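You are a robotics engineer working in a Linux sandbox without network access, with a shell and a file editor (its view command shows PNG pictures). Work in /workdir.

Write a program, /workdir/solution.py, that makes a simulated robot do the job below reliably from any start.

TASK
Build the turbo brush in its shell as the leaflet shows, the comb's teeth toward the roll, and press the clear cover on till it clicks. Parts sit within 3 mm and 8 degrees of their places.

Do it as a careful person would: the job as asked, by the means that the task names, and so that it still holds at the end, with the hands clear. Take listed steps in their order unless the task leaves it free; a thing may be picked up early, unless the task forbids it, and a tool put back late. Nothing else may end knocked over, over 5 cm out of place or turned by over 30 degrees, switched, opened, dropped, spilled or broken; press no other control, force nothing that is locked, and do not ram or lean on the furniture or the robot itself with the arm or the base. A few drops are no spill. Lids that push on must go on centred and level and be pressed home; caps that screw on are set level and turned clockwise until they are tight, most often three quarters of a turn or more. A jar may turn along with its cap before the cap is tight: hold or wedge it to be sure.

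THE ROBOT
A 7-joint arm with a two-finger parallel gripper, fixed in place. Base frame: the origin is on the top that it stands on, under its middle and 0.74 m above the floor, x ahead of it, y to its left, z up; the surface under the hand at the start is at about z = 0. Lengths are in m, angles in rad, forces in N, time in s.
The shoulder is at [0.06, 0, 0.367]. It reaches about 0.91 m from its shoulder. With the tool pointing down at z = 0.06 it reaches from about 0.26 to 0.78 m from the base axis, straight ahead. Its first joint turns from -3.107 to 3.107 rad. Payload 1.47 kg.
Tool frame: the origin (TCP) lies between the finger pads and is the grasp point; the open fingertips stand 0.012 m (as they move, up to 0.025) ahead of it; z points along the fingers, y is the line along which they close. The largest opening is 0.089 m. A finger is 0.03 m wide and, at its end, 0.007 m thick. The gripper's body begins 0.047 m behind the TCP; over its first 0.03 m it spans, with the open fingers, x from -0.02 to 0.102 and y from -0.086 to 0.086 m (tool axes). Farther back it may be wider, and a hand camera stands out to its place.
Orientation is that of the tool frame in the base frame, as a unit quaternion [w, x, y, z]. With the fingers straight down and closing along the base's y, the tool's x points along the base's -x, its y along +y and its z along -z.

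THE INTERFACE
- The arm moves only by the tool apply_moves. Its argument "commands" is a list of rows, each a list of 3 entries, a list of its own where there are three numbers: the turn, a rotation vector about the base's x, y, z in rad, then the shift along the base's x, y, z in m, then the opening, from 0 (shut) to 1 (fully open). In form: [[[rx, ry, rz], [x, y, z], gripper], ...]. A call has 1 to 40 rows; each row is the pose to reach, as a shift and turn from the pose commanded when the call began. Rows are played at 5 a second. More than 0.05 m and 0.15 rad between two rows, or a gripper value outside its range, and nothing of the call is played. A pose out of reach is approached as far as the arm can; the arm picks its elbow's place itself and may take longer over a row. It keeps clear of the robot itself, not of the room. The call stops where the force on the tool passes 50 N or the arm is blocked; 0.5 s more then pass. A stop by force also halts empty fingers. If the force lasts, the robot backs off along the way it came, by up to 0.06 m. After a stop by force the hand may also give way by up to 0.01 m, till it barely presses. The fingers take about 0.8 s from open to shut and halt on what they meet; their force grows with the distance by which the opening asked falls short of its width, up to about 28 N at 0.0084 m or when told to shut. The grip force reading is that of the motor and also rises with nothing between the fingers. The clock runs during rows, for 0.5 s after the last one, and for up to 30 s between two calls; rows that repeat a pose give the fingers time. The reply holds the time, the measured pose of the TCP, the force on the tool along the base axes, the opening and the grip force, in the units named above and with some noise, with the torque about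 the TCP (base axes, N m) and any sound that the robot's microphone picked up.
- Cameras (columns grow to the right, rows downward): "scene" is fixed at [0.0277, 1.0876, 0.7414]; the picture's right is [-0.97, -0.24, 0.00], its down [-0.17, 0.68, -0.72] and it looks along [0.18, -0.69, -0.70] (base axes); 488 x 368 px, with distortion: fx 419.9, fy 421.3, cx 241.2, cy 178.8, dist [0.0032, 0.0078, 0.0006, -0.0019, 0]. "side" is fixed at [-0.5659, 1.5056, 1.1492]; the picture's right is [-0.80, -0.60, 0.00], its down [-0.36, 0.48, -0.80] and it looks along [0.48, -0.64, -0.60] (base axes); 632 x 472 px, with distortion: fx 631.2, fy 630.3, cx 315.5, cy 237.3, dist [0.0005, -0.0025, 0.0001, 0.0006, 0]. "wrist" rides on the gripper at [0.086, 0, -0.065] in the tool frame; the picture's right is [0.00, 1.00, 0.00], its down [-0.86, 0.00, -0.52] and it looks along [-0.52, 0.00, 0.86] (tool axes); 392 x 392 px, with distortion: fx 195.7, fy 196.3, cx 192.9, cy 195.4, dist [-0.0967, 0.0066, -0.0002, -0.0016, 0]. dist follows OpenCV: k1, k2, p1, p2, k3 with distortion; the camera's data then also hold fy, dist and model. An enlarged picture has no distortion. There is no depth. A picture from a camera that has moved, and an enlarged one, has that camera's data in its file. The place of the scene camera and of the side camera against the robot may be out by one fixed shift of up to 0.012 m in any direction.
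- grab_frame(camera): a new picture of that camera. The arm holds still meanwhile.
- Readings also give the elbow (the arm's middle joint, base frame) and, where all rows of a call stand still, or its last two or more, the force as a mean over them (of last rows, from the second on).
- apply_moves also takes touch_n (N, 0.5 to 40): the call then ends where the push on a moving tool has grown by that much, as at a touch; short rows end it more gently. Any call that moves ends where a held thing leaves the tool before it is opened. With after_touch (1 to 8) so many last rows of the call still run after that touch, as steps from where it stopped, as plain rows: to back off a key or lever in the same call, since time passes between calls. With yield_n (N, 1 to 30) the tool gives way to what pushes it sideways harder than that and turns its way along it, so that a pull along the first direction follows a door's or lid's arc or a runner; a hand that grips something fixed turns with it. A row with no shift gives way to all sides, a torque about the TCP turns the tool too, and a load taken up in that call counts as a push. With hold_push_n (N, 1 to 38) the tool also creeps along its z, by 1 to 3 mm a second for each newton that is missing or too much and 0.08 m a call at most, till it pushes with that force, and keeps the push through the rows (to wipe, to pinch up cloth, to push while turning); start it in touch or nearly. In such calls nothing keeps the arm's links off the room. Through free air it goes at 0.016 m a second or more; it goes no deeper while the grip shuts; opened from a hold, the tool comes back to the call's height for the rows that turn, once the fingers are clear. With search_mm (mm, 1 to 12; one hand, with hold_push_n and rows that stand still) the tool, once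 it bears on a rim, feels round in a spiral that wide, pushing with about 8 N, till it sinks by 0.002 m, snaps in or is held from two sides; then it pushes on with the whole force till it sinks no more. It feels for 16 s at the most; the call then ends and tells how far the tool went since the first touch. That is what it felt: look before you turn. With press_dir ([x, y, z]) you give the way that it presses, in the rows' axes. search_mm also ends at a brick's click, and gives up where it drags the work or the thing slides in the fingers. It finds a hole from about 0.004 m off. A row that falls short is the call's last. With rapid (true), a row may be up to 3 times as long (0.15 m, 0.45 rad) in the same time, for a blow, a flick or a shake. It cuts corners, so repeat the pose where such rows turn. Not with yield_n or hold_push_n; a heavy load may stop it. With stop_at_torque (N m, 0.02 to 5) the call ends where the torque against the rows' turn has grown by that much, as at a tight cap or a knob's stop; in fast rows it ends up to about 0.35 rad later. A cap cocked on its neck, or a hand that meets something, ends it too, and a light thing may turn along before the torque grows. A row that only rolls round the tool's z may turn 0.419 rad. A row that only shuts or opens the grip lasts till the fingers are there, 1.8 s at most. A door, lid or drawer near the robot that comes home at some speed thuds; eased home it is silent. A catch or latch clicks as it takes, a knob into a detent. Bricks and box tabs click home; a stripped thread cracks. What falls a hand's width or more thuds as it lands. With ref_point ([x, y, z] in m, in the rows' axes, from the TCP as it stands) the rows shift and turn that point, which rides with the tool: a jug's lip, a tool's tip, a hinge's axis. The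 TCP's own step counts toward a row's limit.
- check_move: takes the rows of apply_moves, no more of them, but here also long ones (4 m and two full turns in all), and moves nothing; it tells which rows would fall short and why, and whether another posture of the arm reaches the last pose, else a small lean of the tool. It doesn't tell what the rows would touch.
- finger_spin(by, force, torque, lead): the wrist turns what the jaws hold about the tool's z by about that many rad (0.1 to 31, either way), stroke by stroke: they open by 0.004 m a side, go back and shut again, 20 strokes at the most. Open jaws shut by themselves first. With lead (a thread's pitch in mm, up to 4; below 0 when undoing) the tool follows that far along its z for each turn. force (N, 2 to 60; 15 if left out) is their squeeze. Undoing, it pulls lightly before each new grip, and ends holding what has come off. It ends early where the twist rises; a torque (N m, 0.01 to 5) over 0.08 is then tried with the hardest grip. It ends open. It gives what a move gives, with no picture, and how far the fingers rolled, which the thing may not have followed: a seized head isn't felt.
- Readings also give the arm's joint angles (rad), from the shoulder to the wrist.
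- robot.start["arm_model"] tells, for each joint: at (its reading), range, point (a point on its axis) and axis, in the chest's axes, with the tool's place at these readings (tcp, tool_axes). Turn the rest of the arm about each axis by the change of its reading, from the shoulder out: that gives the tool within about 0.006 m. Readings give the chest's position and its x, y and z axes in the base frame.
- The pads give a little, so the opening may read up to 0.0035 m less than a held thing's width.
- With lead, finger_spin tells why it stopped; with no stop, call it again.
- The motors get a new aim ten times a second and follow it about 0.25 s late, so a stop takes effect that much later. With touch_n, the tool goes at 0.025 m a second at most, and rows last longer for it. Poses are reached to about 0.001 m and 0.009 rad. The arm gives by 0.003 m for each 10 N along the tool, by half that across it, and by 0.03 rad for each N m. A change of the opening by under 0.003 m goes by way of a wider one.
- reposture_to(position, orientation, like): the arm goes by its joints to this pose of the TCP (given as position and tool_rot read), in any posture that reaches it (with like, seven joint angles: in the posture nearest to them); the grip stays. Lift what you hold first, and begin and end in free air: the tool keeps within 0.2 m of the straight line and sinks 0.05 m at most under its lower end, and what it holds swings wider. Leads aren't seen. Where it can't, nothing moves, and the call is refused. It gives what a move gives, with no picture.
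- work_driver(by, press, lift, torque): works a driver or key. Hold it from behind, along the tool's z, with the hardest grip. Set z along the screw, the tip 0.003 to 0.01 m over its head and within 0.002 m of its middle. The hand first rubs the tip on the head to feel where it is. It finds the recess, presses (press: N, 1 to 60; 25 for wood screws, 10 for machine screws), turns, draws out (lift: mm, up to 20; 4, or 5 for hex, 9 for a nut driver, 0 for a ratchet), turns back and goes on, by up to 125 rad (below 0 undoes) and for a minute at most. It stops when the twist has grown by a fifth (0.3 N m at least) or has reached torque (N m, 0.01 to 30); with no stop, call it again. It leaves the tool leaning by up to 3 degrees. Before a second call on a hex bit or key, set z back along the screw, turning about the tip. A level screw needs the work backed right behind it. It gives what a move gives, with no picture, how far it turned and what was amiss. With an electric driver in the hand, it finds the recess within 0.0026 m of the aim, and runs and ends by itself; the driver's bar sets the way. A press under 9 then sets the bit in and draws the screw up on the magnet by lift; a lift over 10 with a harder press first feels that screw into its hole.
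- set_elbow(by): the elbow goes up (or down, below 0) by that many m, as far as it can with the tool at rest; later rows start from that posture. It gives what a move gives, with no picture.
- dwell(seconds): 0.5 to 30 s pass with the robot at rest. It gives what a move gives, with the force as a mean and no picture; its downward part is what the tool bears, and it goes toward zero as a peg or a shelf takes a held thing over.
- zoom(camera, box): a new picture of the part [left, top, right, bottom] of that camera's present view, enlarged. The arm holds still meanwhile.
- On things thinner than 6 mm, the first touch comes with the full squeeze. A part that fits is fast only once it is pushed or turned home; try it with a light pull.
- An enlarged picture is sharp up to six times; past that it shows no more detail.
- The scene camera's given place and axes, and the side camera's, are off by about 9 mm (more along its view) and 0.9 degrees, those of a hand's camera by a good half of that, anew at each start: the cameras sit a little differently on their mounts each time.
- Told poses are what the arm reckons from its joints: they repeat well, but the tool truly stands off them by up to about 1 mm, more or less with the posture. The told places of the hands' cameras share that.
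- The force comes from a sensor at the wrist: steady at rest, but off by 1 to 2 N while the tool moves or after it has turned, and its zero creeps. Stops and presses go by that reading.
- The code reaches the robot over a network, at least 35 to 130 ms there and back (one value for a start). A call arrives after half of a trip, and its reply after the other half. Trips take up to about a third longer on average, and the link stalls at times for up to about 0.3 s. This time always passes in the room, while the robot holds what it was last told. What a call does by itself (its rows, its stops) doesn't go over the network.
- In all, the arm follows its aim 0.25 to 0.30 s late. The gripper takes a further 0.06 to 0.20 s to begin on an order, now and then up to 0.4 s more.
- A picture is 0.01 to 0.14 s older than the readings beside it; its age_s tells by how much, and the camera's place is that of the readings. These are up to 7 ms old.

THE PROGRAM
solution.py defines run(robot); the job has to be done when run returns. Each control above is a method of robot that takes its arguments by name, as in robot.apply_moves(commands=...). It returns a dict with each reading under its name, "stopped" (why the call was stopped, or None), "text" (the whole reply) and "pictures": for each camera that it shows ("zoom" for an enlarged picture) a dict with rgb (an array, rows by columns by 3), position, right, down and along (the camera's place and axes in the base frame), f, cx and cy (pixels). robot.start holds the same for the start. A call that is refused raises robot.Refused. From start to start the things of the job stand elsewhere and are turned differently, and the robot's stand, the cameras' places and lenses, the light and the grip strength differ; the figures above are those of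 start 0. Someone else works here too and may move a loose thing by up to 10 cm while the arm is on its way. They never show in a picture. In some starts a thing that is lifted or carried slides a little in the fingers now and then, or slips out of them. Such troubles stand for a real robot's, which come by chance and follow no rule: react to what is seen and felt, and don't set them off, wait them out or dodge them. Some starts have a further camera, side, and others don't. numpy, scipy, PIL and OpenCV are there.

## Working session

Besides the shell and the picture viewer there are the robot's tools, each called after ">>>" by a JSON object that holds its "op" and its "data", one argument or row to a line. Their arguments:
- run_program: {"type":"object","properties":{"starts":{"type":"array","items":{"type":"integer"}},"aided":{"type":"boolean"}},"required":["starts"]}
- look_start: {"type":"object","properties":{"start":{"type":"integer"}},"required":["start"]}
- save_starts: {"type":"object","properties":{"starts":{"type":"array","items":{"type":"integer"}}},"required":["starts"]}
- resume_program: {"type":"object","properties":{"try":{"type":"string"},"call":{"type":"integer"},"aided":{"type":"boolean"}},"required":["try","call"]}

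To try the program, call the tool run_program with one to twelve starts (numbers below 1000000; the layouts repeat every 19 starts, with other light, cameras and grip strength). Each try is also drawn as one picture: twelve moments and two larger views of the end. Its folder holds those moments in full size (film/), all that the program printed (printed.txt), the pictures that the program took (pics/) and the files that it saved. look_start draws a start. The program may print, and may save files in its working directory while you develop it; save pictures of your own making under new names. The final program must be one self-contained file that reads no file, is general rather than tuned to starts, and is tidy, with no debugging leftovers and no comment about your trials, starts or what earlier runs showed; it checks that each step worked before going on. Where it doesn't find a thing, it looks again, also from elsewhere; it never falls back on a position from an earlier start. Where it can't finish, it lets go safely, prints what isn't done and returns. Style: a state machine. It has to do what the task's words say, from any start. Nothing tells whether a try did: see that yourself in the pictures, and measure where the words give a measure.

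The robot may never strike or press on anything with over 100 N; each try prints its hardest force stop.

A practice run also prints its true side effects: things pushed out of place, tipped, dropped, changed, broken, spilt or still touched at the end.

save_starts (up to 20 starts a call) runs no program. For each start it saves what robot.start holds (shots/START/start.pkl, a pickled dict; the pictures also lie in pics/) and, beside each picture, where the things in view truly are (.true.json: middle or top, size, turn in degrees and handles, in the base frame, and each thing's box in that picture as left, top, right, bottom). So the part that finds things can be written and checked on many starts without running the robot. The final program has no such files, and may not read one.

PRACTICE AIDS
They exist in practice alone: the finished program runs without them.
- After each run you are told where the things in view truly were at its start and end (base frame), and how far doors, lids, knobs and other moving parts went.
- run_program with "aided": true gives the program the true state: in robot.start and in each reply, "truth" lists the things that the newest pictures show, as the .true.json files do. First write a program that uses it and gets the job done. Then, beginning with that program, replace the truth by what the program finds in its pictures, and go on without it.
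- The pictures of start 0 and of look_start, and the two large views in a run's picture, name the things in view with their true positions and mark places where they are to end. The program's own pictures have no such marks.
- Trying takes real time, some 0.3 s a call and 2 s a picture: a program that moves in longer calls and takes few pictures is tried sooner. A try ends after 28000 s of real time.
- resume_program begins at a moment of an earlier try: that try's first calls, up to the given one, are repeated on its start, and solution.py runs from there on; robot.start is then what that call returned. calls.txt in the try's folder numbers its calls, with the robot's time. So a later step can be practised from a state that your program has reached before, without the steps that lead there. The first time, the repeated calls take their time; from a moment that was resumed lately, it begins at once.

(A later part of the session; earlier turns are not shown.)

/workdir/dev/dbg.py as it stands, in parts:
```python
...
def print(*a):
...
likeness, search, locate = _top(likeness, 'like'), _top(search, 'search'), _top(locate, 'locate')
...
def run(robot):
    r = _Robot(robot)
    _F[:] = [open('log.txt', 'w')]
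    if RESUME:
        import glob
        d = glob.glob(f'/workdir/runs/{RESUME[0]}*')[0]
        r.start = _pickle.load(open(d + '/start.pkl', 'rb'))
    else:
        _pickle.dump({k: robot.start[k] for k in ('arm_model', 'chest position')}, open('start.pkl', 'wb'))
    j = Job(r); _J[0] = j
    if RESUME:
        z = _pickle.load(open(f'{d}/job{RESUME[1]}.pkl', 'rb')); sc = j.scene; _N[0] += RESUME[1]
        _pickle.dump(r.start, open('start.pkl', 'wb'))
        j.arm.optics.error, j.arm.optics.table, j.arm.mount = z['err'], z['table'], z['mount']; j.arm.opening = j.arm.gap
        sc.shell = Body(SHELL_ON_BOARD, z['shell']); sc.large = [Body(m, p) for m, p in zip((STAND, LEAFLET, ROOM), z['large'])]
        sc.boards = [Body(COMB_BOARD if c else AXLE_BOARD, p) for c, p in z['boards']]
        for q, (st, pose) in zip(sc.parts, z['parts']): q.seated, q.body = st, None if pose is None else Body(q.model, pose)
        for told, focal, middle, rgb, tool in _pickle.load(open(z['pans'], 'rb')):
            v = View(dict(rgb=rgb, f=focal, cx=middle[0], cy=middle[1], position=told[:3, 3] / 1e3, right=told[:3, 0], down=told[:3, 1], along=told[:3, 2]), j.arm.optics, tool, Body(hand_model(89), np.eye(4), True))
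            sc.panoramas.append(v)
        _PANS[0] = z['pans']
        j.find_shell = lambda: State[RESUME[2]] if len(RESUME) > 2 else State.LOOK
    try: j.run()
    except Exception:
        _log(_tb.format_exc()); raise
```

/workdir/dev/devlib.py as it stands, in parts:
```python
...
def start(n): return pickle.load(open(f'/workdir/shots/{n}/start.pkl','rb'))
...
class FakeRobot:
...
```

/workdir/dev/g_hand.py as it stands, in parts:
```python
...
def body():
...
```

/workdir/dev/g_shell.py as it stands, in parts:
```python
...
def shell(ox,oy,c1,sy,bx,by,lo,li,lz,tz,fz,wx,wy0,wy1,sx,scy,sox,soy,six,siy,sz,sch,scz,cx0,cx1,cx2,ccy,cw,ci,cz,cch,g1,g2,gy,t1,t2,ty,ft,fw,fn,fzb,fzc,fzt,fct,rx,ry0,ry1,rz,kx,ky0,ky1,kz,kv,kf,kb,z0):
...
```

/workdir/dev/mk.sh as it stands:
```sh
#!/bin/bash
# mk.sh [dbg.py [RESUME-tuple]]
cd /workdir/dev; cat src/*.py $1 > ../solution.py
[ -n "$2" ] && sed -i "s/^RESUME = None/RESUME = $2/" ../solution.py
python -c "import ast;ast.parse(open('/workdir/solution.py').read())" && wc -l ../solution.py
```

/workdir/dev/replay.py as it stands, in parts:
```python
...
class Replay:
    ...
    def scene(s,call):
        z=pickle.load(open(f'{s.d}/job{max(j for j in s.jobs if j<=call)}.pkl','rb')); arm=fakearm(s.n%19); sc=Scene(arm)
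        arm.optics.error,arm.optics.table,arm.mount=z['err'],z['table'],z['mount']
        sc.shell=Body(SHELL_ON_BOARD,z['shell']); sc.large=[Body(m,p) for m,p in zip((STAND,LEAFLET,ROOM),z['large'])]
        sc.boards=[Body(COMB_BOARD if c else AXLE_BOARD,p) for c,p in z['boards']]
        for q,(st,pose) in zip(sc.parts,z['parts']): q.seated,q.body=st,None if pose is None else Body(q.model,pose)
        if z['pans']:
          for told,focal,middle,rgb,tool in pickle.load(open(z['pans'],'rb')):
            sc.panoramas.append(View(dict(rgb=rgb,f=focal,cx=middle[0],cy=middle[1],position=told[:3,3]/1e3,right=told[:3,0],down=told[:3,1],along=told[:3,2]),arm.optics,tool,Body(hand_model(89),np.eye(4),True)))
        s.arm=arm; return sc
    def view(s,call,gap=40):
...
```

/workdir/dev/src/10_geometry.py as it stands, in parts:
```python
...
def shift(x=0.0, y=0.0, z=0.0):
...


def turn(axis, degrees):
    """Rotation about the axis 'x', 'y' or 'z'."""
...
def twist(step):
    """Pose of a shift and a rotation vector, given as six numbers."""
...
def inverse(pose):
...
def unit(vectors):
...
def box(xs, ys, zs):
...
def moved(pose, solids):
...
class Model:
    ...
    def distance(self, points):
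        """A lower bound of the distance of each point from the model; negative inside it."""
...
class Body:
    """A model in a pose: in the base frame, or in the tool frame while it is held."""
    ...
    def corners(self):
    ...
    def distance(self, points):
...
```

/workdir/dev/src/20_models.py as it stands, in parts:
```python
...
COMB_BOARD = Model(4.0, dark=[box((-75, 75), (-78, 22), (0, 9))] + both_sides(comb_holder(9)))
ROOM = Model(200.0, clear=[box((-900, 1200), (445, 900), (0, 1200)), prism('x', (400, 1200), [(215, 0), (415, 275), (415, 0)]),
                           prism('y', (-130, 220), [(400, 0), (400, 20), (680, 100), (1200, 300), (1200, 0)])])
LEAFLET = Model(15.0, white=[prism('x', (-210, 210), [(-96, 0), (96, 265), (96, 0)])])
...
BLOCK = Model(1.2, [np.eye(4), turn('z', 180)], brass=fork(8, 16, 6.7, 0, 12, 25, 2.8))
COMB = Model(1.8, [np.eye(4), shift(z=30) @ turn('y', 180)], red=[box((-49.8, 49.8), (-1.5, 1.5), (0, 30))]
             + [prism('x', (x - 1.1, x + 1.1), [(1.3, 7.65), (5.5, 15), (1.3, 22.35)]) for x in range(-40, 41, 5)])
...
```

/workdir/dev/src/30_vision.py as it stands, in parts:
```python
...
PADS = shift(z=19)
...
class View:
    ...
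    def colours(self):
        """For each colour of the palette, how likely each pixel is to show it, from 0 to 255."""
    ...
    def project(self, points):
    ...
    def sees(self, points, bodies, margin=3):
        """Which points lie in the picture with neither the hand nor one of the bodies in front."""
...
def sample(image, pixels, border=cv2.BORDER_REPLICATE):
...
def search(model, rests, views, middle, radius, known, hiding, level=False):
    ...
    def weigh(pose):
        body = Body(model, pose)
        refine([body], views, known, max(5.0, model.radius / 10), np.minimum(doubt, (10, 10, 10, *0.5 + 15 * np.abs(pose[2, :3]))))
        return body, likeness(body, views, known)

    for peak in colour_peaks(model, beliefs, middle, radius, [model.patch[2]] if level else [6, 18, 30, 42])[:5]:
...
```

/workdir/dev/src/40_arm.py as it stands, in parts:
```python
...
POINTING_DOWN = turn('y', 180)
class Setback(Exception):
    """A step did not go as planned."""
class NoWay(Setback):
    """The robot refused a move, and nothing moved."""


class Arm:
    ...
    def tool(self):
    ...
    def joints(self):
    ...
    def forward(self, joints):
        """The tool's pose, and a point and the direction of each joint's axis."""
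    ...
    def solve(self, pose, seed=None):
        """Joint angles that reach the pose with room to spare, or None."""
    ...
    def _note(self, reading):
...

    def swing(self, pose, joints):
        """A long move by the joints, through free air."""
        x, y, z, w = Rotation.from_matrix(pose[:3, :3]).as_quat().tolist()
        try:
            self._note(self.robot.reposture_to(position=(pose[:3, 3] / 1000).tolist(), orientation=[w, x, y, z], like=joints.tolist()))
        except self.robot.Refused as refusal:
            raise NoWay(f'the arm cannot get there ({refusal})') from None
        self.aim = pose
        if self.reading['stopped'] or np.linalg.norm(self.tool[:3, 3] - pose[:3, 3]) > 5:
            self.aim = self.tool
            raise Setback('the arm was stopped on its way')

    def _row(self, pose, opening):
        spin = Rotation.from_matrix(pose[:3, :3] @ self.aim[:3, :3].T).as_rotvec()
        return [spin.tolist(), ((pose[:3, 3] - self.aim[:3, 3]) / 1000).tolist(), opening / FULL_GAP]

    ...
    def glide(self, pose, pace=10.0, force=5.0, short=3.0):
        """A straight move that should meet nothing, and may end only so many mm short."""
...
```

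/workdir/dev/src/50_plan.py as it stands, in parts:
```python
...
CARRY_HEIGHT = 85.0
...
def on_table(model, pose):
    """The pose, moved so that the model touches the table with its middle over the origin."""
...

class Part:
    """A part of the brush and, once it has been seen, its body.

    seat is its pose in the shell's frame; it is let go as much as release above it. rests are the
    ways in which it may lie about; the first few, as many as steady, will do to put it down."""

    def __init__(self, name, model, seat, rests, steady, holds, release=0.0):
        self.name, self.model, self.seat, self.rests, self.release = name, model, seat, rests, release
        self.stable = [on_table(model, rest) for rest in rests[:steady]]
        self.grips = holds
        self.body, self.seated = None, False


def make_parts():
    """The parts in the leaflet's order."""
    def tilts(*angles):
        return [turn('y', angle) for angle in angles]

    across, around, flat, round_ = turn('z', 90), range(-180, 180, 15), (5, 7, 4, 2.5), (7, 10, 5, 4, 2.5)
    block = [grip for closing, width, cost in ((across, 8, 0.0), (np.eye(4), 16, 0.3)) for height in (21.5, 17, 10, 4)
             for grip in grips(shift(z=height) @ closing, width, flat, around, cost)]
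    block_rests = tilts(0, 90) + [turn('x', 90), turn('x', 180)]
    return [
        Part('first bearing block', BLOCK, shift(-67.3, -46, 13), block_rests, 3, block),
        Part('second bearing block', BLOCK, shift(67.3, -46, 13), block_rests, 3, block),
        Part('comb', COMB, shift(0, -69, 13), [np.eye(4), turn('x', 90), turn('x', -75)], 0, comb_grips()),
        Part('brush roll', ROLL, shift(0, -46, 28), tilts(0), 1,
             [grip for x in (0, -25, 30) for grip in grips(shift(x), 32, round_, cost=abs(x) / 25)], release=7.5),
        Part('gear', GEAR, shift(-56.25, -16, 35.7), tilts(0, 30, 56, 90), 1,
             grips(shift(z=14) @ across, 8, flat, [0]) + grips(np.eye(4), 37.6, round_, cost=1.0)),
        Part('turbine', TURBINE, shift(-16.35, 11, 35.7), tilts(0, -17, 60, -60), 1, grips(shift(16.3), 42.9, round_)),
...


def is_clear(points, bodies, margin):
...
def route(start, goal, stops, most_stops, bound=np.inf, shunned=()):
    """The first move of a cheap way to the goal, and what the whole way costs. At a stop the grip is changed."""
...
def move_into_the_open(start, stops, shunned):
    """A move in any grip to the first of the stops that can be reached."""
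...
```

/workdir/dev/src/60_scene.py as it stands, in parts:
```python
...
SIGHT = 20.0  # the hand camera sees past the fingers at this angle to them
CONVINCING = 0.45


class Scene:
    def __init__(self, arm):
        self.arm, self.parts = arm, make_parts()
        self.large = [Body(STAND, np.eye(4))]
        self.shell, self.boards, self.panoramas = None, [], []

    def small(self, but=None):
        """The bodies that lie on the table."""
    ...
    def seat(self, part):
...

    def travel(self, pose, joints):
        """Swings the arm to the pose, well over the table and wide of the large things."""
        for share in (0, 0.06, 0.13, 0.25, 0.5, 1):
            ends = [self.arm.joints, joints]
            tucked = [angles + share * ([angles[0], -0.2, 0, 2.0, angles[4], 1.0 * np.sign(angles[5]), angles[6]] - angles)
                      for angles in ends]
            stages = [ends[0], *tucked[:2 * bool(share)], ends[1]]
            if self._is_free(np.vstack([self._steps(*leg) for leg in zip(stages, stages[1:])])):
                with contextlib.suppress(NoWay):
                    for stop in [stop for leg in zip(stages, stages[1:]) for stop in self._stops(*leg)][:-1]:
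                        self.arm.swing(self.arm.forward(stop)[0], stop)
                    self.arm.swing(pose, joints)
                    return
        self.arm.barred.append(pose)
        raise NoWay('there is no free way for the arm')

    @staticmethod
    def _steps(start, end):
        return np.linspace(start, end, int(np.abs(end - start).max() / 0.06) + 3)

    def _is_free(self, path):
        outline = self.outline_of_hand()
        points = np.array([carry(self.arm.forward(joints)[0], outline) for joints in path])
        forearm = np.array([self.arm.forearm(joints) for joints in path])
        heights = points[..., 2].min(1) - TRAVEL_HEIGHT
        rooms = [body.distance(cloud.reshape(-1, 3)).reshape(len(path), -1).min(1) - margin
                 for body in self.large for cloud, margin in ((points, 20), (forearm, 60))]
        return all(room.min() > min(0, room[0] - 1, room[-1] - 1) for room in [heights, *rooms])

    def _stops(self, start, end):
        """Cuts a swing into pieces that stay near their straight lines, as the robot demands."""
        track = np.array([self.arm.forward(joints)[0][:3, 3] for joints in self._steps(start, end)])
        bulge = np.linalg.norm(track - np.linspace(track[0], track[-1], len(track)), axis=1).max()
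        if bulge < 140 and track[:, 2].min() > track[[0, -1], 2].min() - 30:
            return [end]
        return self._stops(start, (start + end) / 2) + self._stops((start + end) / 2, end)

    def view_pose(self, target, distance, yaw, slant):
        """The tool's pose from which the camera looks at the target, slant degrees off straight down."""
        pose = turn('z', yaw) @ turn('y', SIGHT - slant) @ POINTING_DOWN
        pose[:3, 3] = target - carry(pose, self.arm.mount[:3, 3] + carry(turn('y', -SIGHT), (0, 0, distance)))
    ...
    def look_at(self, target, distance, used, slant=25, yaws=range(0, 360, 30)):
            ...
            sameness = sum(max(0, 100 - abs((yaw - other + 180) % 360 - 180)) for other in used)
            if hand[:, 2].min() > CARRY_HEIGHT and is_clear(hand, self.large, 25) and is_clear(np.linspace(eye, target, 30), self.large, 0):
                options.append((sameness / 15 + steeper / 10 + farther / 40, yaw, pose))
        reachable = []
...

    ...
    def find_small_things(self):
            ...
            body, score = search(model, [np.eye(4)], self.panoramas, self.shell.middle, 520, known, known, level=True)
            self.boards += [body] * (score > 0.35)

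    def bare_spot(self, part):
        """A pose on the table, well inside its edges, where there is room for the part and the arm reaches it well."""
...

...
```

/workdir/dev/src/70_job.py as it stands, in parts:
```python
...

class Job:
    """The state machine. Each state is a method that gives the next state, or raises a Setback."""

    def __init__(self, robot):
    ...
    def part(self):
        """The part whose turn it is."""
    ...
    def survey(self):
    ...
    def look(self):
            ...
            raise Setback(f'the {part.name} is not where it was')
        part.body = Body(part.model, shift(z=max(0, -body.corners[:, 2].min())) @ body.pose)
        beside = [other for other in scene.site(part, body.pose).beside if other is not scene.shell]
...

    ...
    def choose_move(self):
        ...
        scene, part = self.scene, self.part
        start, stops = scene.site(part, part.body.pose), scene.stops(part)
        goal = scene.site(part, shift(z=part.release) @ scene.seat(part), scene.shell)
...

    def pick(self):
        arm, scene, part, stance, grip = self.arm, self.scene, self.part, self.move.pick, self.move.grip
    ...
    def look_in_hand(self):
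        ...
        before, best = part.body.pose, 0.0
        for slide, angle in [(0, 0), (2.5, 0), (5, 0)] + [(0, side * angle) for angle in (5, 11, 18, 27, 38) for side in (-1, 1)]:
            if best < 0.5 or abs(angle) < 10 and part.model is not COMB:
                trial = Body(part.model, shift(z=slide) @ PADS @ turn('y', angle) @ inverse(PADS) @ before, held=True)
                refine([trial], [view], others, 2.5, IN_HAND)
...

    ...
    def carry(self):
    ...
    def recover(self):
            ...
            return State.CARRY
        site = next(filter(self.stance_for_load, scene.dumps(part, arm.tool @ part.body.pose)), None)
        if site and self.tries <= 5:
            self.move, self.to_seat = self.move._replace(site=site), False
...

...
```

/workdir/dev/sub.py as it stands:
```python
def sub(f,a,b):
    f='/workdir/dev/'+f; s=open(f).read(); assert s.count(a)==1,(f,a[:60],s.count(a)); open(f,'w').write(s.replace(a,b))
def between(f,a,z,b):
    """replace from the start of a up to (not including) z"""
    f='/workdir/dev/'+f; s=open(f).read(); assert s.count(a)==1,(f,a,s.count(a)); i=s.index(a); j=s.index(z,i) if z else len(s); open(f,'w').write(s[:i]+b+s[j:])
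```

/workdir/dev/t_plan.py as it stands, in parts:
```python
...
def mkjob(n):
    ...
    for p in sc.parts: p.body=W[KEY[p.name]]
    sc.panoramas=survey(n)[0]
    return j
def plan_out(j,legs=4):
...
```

```bash
cd /workdir/dev; cp -r src src_bak3; python - <<'EOF'
from sub import *
# A: travel
between('src/60_scene.py','    def travel(self, pose, joints):','    @staticmethod\n    def _steps','''    def travel(self, pose, joints):
        """Takes the tool to the pose. If the robot won't swing from or to a tight place, straight stretches lead out and in."""
        arm = self.arm
        if self._swing(pose, joints):
            return
        for stretch in 70, 140:
            arm.glide(self._doorway(arm.aim, arm.joints, 70)[0], short=70)
            if self._swing(*self._doorway(pose, joints, stretch)):
                arm.glide(pose)
                return
        arm.barred.append(pose)
        raise NoWay('there is no free way for the arm')

    def _doorway(self, pose, joints, stretch):
        """A pose and joint angles with more room, a straight stretch higher up and nearer to the middle of the reach."""
        radial = (pose[:3, 3] - self.arm.pivots[1]) * (1, 1, 0)
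        outward = unit(radial) * np.clip(480 - np.linalg.norm(radial), -stretch, stretch)
        for step in outward + (0, 0, stretch), outward, (0, 0, stretch):
            door = shift(*step) @ pose
            there = self.arm.solve(door, joints)
            if there is not None and self._is_free(self._steps(joints, there)):
                return door, there
        return pose, joints

    def _swing(self, pose, joints):
        """Swings the arm to the pose, well over the table and wide of the large things; tells whether it got there."""
        for share in (0, 0.06, 0.13, 0.25, 0.5, 1):
            ends = [self.arm.joints, joints]
            tucked = [angles + share * ([angles[0], -0.2, 0, 2.0, angles[4], 1.0 * np.sign(angles[5]), angles[6]] - angles)
                      for angles in ends]
            stages = [ends[0], *tucked[:2 * bool(share)], ends[1]]
            if self._is_free(np.vstack([self._steps(*leg) for leg in zip(stages, stages[1:])])):
                stops = [stop for leg in zip(stages, stages[1:]) for stop in self._stops(*leg)][:-1]
                if all(self.arm.swing(self.arm.forward(stop)[0], stop) for stop in stops) and self.arm.swing(pose, joints):
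                    return True
                if share > 0.1:
                    break
        return False

''')
between('src/40_arm.py','    def swing(self, pose, joints):','    def _row(self','''    def swing(self, pose, joints):
        """A long move by the joints, through free air; tells whether the robot took it on."""
        x, y, z, w = Rotation.from_matrix(pose[:3, :3]).as_quat().tolist()
        try:
            self._note(self.robot.reposture_to(position=(pose[:3, 3] / 1000).tolist(), orientation=[w, x, y, z], like=joints.tolist()))
        except self.robot.Refused:
            return False
        self.aim = pose
        if self.reading['stopped'] or np.linalg.norm(self.tool[:3, 3] - pose[:3, 3]) > 5:
            self.aim = self.tool
            raise Setback(f'the arm was stopped on its way ({self.reading["stopped"]})')
        return True

''')
sub('src/40_arm.py','"""The robot refused a move, and nothing moved."""','"""The arm cannot get to a pose."""')
# sight lines, ROOM
sub('src/60_scene.py','''            if hand[:, 2].min() > CARRY_HEIGHT and is_clear(hand, self.large, 25) and is_clear(np.linspace(eye, target, 30), self.large, 0):
''','''            in_sight = is_clear(np.linspace(eye, target, 30), [body for body in self.large if body.model is not ROOM], 0)
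            if in_sight and hand[:, 2].min() > CARRY_HEIGHT and is_clear(hand, self.large, 25):
''')
sub('src/20_models.py','[(400, 0), (400, 20), (680, 100), (1200, 300), (1200, 0)]','[(450, 0), (450, 25), (680, 100), (1200, 300), (1200, 0)]')
# bare spots
between('src/60_scene.py','    def bare_spot(self, part):',None,'''    def find_clutter(self):
        """Notes the points of the table that aren't seen to be bare, although none of the parts lies there."""
        spots = carry(self.shell.pose, TABLE_GRID)
        bare, seen = np.zeros(len(spots)), np.full(len(spots), 0.2)
        for view in self.panoramas:
            visible = view.sees(spots, self.large[:1])
            bare += visible * sample(view.colours['table'], view.project(spots[None])[0])[0] / 255
            seen += visible
        clear_of_parts = np.min([part.body.distance(spots + (0, 0, 5)) for part in self.parts if part.body], axis=0, initial=99) > 20
        self.clutter = np.vstack([spots[(bare / seen < 0.35) & clear_of_parts], self.shell.middle])

    def bare_spots(self, part):
        """Three poses on the table, well inside its edges, where there is room for the part and the arm reaches it well."""
        spots = carry(self.shell.pose, TABLE_GRID)
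        room = np.min([KDTree(self.clutter).query(spots)[0]] + [body.distance(spots + (0, 0, 5)) for body in self.small(part)], axis=0)
        elbow_room = np.min([body.distance(spots + (0, 0, 80)) for body in self.large], axis=0)
        room = np.minimum(room, elbow_room - 60) - 0.8 * part.model.radius
        inside = np.all(np.abs(TABLE_GRID[:, :2]) < (390, 215), axis=1)
        awkward = np.abs(np.linalg.norm(spots[:, :2] - self.arm.pivots[1, :2], axis=1) - 530)
        merit = np.minimum(room, 70) / 20 - 10 * (room < 10) + np.minimum(elbow_room, 250) / 200 + 5 * inside - (awkward / 130) ** 2
        for _ in range(3):
            best = spots[np.argmax(merit)]
            merit -= 4 * (np.linalg.norm(spots - best, axis=1) < 110)
            yield shift(*best) @ turn('z', np.degrees(np.arctan2(*(best - self.arm.pivots[1])[1::-1])))

    def table_sites(self, part, rests):
        """For each bare spot, a list of sites with the part in one of these poses, turned this way and that."""
        return [[self.site(part, spot @ turn('z', yaw) @ rest) for rest in rests for yaw in (45, 135, 225, 315)]
                for spot in self.bare_spots(part)]

    def stops(self, part):
        """Lists of sites where the part can wait for another grip. The comb waits flat on the holders of its board, where its edges are free."""
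        if part.model is COMB:
            return [[self.site(part, board.pose @ shift(z=23.5) @ turn('x', face) @ shift(z=-15), board)
                     for board in self.boards if board.model is COMB_BOARD for face in (90, -90)]]
        return self.table_sites(part, part.stable)

    def dumps(self, part, *poses):
        """Sites in the open for a part that stays about as it is in one of the poses."""
        return sum(self.table_sites(part, [*poses, *part.stable]), [])
''')
sub('src/60_scene.py','CONVINCING = 0.45\n','CONVINCING = 0.45\nTABLE_GRID = box(range(-450, 451, 10), range(-270, 221, 10), [0])\n')
sub('src/60_scene.py','self.shell, self.boards, self.panoramas = None, [], []','self.shell, self.boards, self.panoramas, self.clutter = None, [], [], None')
sub('src/60_scene.py','            self.boards += [body] * (score > 0.35)\n','            self.boards += [body] * (score > 0.35)\n        self.find_clutter()\n')
between('src/70_job.py','        start, stops = scene.site(part, part.body.pose), scene.stops(part)','    def pick(self):','''        start, stop_lists = scene.site(part, part.body.pose), scene.stops(part)
        goal = scene.site(part, shift(z=part.release) @ scene.seat(part), scene.shell)
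        for shunned in (self.shunned, [])[:1 + bool(self.shunned)]:
            routes = (route(start, goal, stops, count, shunned=shunned)[0] for count in (1, 2) for stops in stop_lists)
            move = next(filter(None, routes), None) or move_into_the_open(start, scene.dumps(part, on_table(part.model, start.pose)), shunned)
            if move:
                return move
        return None

''')
sub('src/70_job.py','''        site = next(filter(self.stance_for_load, scene.dumps(part, arm.tool @ part.body.pose)), None)
''','''        as_it_is, hanging = (on_table(part.model, tool @ part.body.pose) for tool in (arm.tool, POINTING_DOWN))
        site = next(filter(self.stance_for_load, scene.dumps(part, as_it_is, shift(z=6) @ hanging)), None)
''')
# snapping
sub('src/50_plan.py','''        self.body, self.seated = None, False
''','''        self.body, self.seated = None, False

    def rested(self, pose):
        """The pose as it was seen, or, if that is near to one in which the part lies on the table, exactly that."""
        ups = np.array([(rest @ twin)[2, :3] for rest in self.rests for twin in self.model.alike]) @ pose[:3, :3].T
        up, lowest = ups[ups[:, 2].argmax()], carry(pose, self.model.corners)[:, 2].min()
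        if lowest > 2:
            return pose
        middle = carry(pose, self.model.centre)
        levelled = twist(np.r_[0, 0, 0, np.cross(up, (0, 0, 1))]) @ pose if up[2] > 0.996 and self.model is BLOCK else pose
        return shift(*middle[:2]) @ on_table(self.model, levelled)
''')
sub('src/70_job.py','part.body = Body(part.model, shift(z=max(0, -body.corners[:, 2].min())) @ body.pose)','part.body = Body(part.model, part.rested(body.pose))')
# x slides
sub('src/70_job.py','''        for slide, angle in [(0, 0), (2.5, 0), (5, 0)] + [(0, side * angle) for angle in (5, 11, 18, 27, 38) for side in (-1, 1)]:
''','''        for slide, angle in SLIPS:
''')
sub('src/70_job.py','shift(z=slide) @ PADS @ turn','shift(*slide) @ PADS @ turn')
sub('src/70_job.py','''

class Job:''','''SLIPS = ([((x, 0, z), 0) for x, z in ((0, 0), (0, 2.5), (2.5, 0), (-2.5, 0), (0, 5), (5, 0), (-5, 0))]
         + [((0, 0, 0), side * angle) for angle in (5, 11, 18, 27, 38) for side in (-1, 1)])


class Job:''')
sub('src/30_vision.py','        return body, likeness(body, views, known)\n','        return body, likeness(body, views, known) * (body.corners[:, 2].min() > -12)\n')
sub('t_plan.py',"sc.panoramas=survey(n)[0]\n","sc.panoramas=survey(n)[0]; sc.find_clutter()\n")
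sub('replay.py',"        s.arm=arm; return sc","        sc.find_clutter(); s.arm=arm; return sc")
sub('dbg.py',"        _PANS[0] = z['pans']\n","        _PANS[0] = z['pans']; sc.find_clutter()\n")
EOF
sed -n '/def rested/,/return shift/p' src/50_plan.py; grep -n "NUDGES = " -A6 src/70_job.py
```

```text
    def rested(self, pose):
        """The pose as it was seen, or, if that is near to one in which the part lies on the table, exactly that."""
        ups = np.array([(rest @ twin)[2, :3] for rest in self.rests for twin in self.model.alike]) @ pose[:3, :3].T
        up, lowest = ups[ups[:, 2].argmax()], carry(pose, self.model.corners)[:, 2].min()
        if lowest > 2:
            return pose
        middle = carry(pose, self.model.centre)
        levelled = twist(np.r_[0, 0, 0, np.cross(up, (0, 0, 1))]) @ pose if up[2] > 0.996 and self.model is BLOCK else pose
        return shift(*middle[:2]) @ on_table(self.model, levelled)
11:NUDGES = ((0, 0), (0.5, 0), (-0.5, 0), (0, 0.6), (0, -0.6), (1, 0), (-1, 0), (0, 1.2), (0, -1.2), (1.6, 0), (-1.6, 0))
12-SLIPS = ([((x, 0, z), 0) for x, z in ((0, 0), (0, 2.5), (2.5, 0), (-2.5, 0), (0, 5), (5, 0), (-5, 0))]
13-         + [((0, 0, 0), side * angle) for angle in (5, 11, 18, 27, 38) for side in (-1, 1)])
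14-
15-
16-class Job:
17-    """The state machine. Each state is a method that gives the next state, or raises a Setback."""
```

```bash
cd /workdir/dev; python - <<'EOF'
from sub import *
between('src/50_plan.py','\n    def rested(self, pose):','\n\ndef make_parts','')
sub('src/50_plan.py','class Part:','''def rested(body):
    """The body as it was seen; but one that lies on the table touches it exactly, a block with a whole face."""
    pose, axis = body.pose, np.abs(body.pose[2, :3]).argmax()
    if body.corners[:, 2].min() > 2:
        return body
    if body.model is BLOCK and abs(pose[2, axis]) > 0.996:
        pose = twist(np.r_[0, 0, 0, np.cross(pose[2, axis] * pose[:3, axis], (0, 0, 1))]) @ pose
    return Body(body.model, shift(*body.middle[:2]) @ on_table(body.model, pose))


class Part:''')
sub('src/70_job.py','part.body = Body(part.model, part.rested(body.pose))','part.body = rested(body)')
EOF
sed -n '/^def rested/,/^def make_parts/p' src/50_plan.py
cat > x4.py <<'EOF'
from replay import *
from t_plan import desc,plan_out
def job_at(name,call):
    R=Replay(name); sc=R.scene(call); j=Job(FakeRobot(R.n%19)); j.arm=R.arm; j.scene=sc; j.cover=sc.parts[-1]; return j
if __name__=='__main__':
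  for call in map(int,sys.argv[2:]):
    j=job_at(sys.argv[1],call); sc=j.scene; part=j.part; S=inverse(sc.shell.pose); part.body=rested(part.body)
    print(call,[(S@p)[:2,3].round() for p in sc.bare_spots(part)],plan_out(j)[1],flush=True)
EOF
export OMP_NUM_THREADS=1 OPENBLAS_NUM_THREADS=1; python x4.py 026_start0 298 329 & python x4.py 026_start0 169 391; wait
```

```text
def rested(body):
    """The body as it was seen; but one that lies on the table touches it exactly, a block with a whole face."""
    pose, axis = body.pose, np.abs(body.pose[2, :3]).argmax()
    if body.corners[:, 2].min() > 2:
        return body
    if body.model is BLOCK and abs(pose[2, axis]) > 0.996:
        pose = twist(np.r_[0, 0, 0, np.cross(pose[2, axis] * pose[:3, axis], (0, 0, 1))]) @ pose
    return Body(body.model, shift(*body.middle[:2]) @ on_table(body.model, pose))


class Part:
    """A part of the brush and, once it has been seen, its body.

    seat is its pose in the shell's frame; it is let go as much as release above it. rests are the
    ways in which it may lie about; the first few, as many as steady, will do to put it down."""

    def __init__(self, name, model, seat, rests, steady, holds, release=0.0):
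        self.name, self.model, self.seat, self.rests, self.release = name, model, seat, rests, release
        self.stable = [on_table(model, rest) for rest in rests[:steady]]
        self.grips = holds
        self.body, self.seated = None, False


def make_parts():
298 [array([  70., -210.]), array([-140., -210.]), array([ 40., 150.])]  | w8 g1.0 [lean 30 c1.9 op2.0] -> STOP[  70. -210.   -0.] [lean 60 c2.9 op5.5] 12s | w8 g0.0 [lean 0 c0.0 op5.5] -> seat [lean 0 c0.3 op5.5] 0s
169 [array([  70., -210.]), array([-140., -210.]), array([ 50., 160.])]  | w16 g1.1 [lean 0 c0.7 op5.5] -> STOP[  79. -201.    4.] [lean 0 c0.7 op5.5] 14s | w16 g1.7 [lean 60 c3.8 op5.5] -> STOP[  70. -210.   -0.] [lean 30 c0.6 op5.5] 5s | w8 g0.0 [lean 0 c0.0 op5.5] -> seat [lean 0 c0.3 op5.5] 0s
329 [array([-140., -210.]), array([  50., -180.]), array([ 40., 150.])]  | w8 g0.0 [lean 0 c0.1 op5.5] -> STOP[-149. -201.    8.] [lean 0 c0.0 op5.5] 37s | w8 g0.7 [lean 60 c2.8 op5.5] -> STOP[-140. -210.   -0.] [lean 30 c0.6 op5.5] 6s | w8 g0.0 [lean 0 c0.0 op5.5] -> seat [lean 0 c0.3 op5.5] 0s
391 [array([-140., -210.]), array([  50., -180.]), array([ 40., 150.])]  | w8 g0.0 [lean 0 c0.1 op5.5] -> STOP[-149. -201.    8.] [lean 0 c0.0 op5.5] 32s | w8 g0.7 [lean 60 c2.8 op5.5] -> STOP[-140. -210.   -0.] [lean 30 c0.6 op5.5] 7s | w8 g0.0 [lean 0 c0.0 op5.5] -> seat [lean 0 c0.3 op5.5] 0s
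```

```bash
cd /workdir/dev; ./mk.sh dbg.py
```

```text
1878 ../solution.py
```

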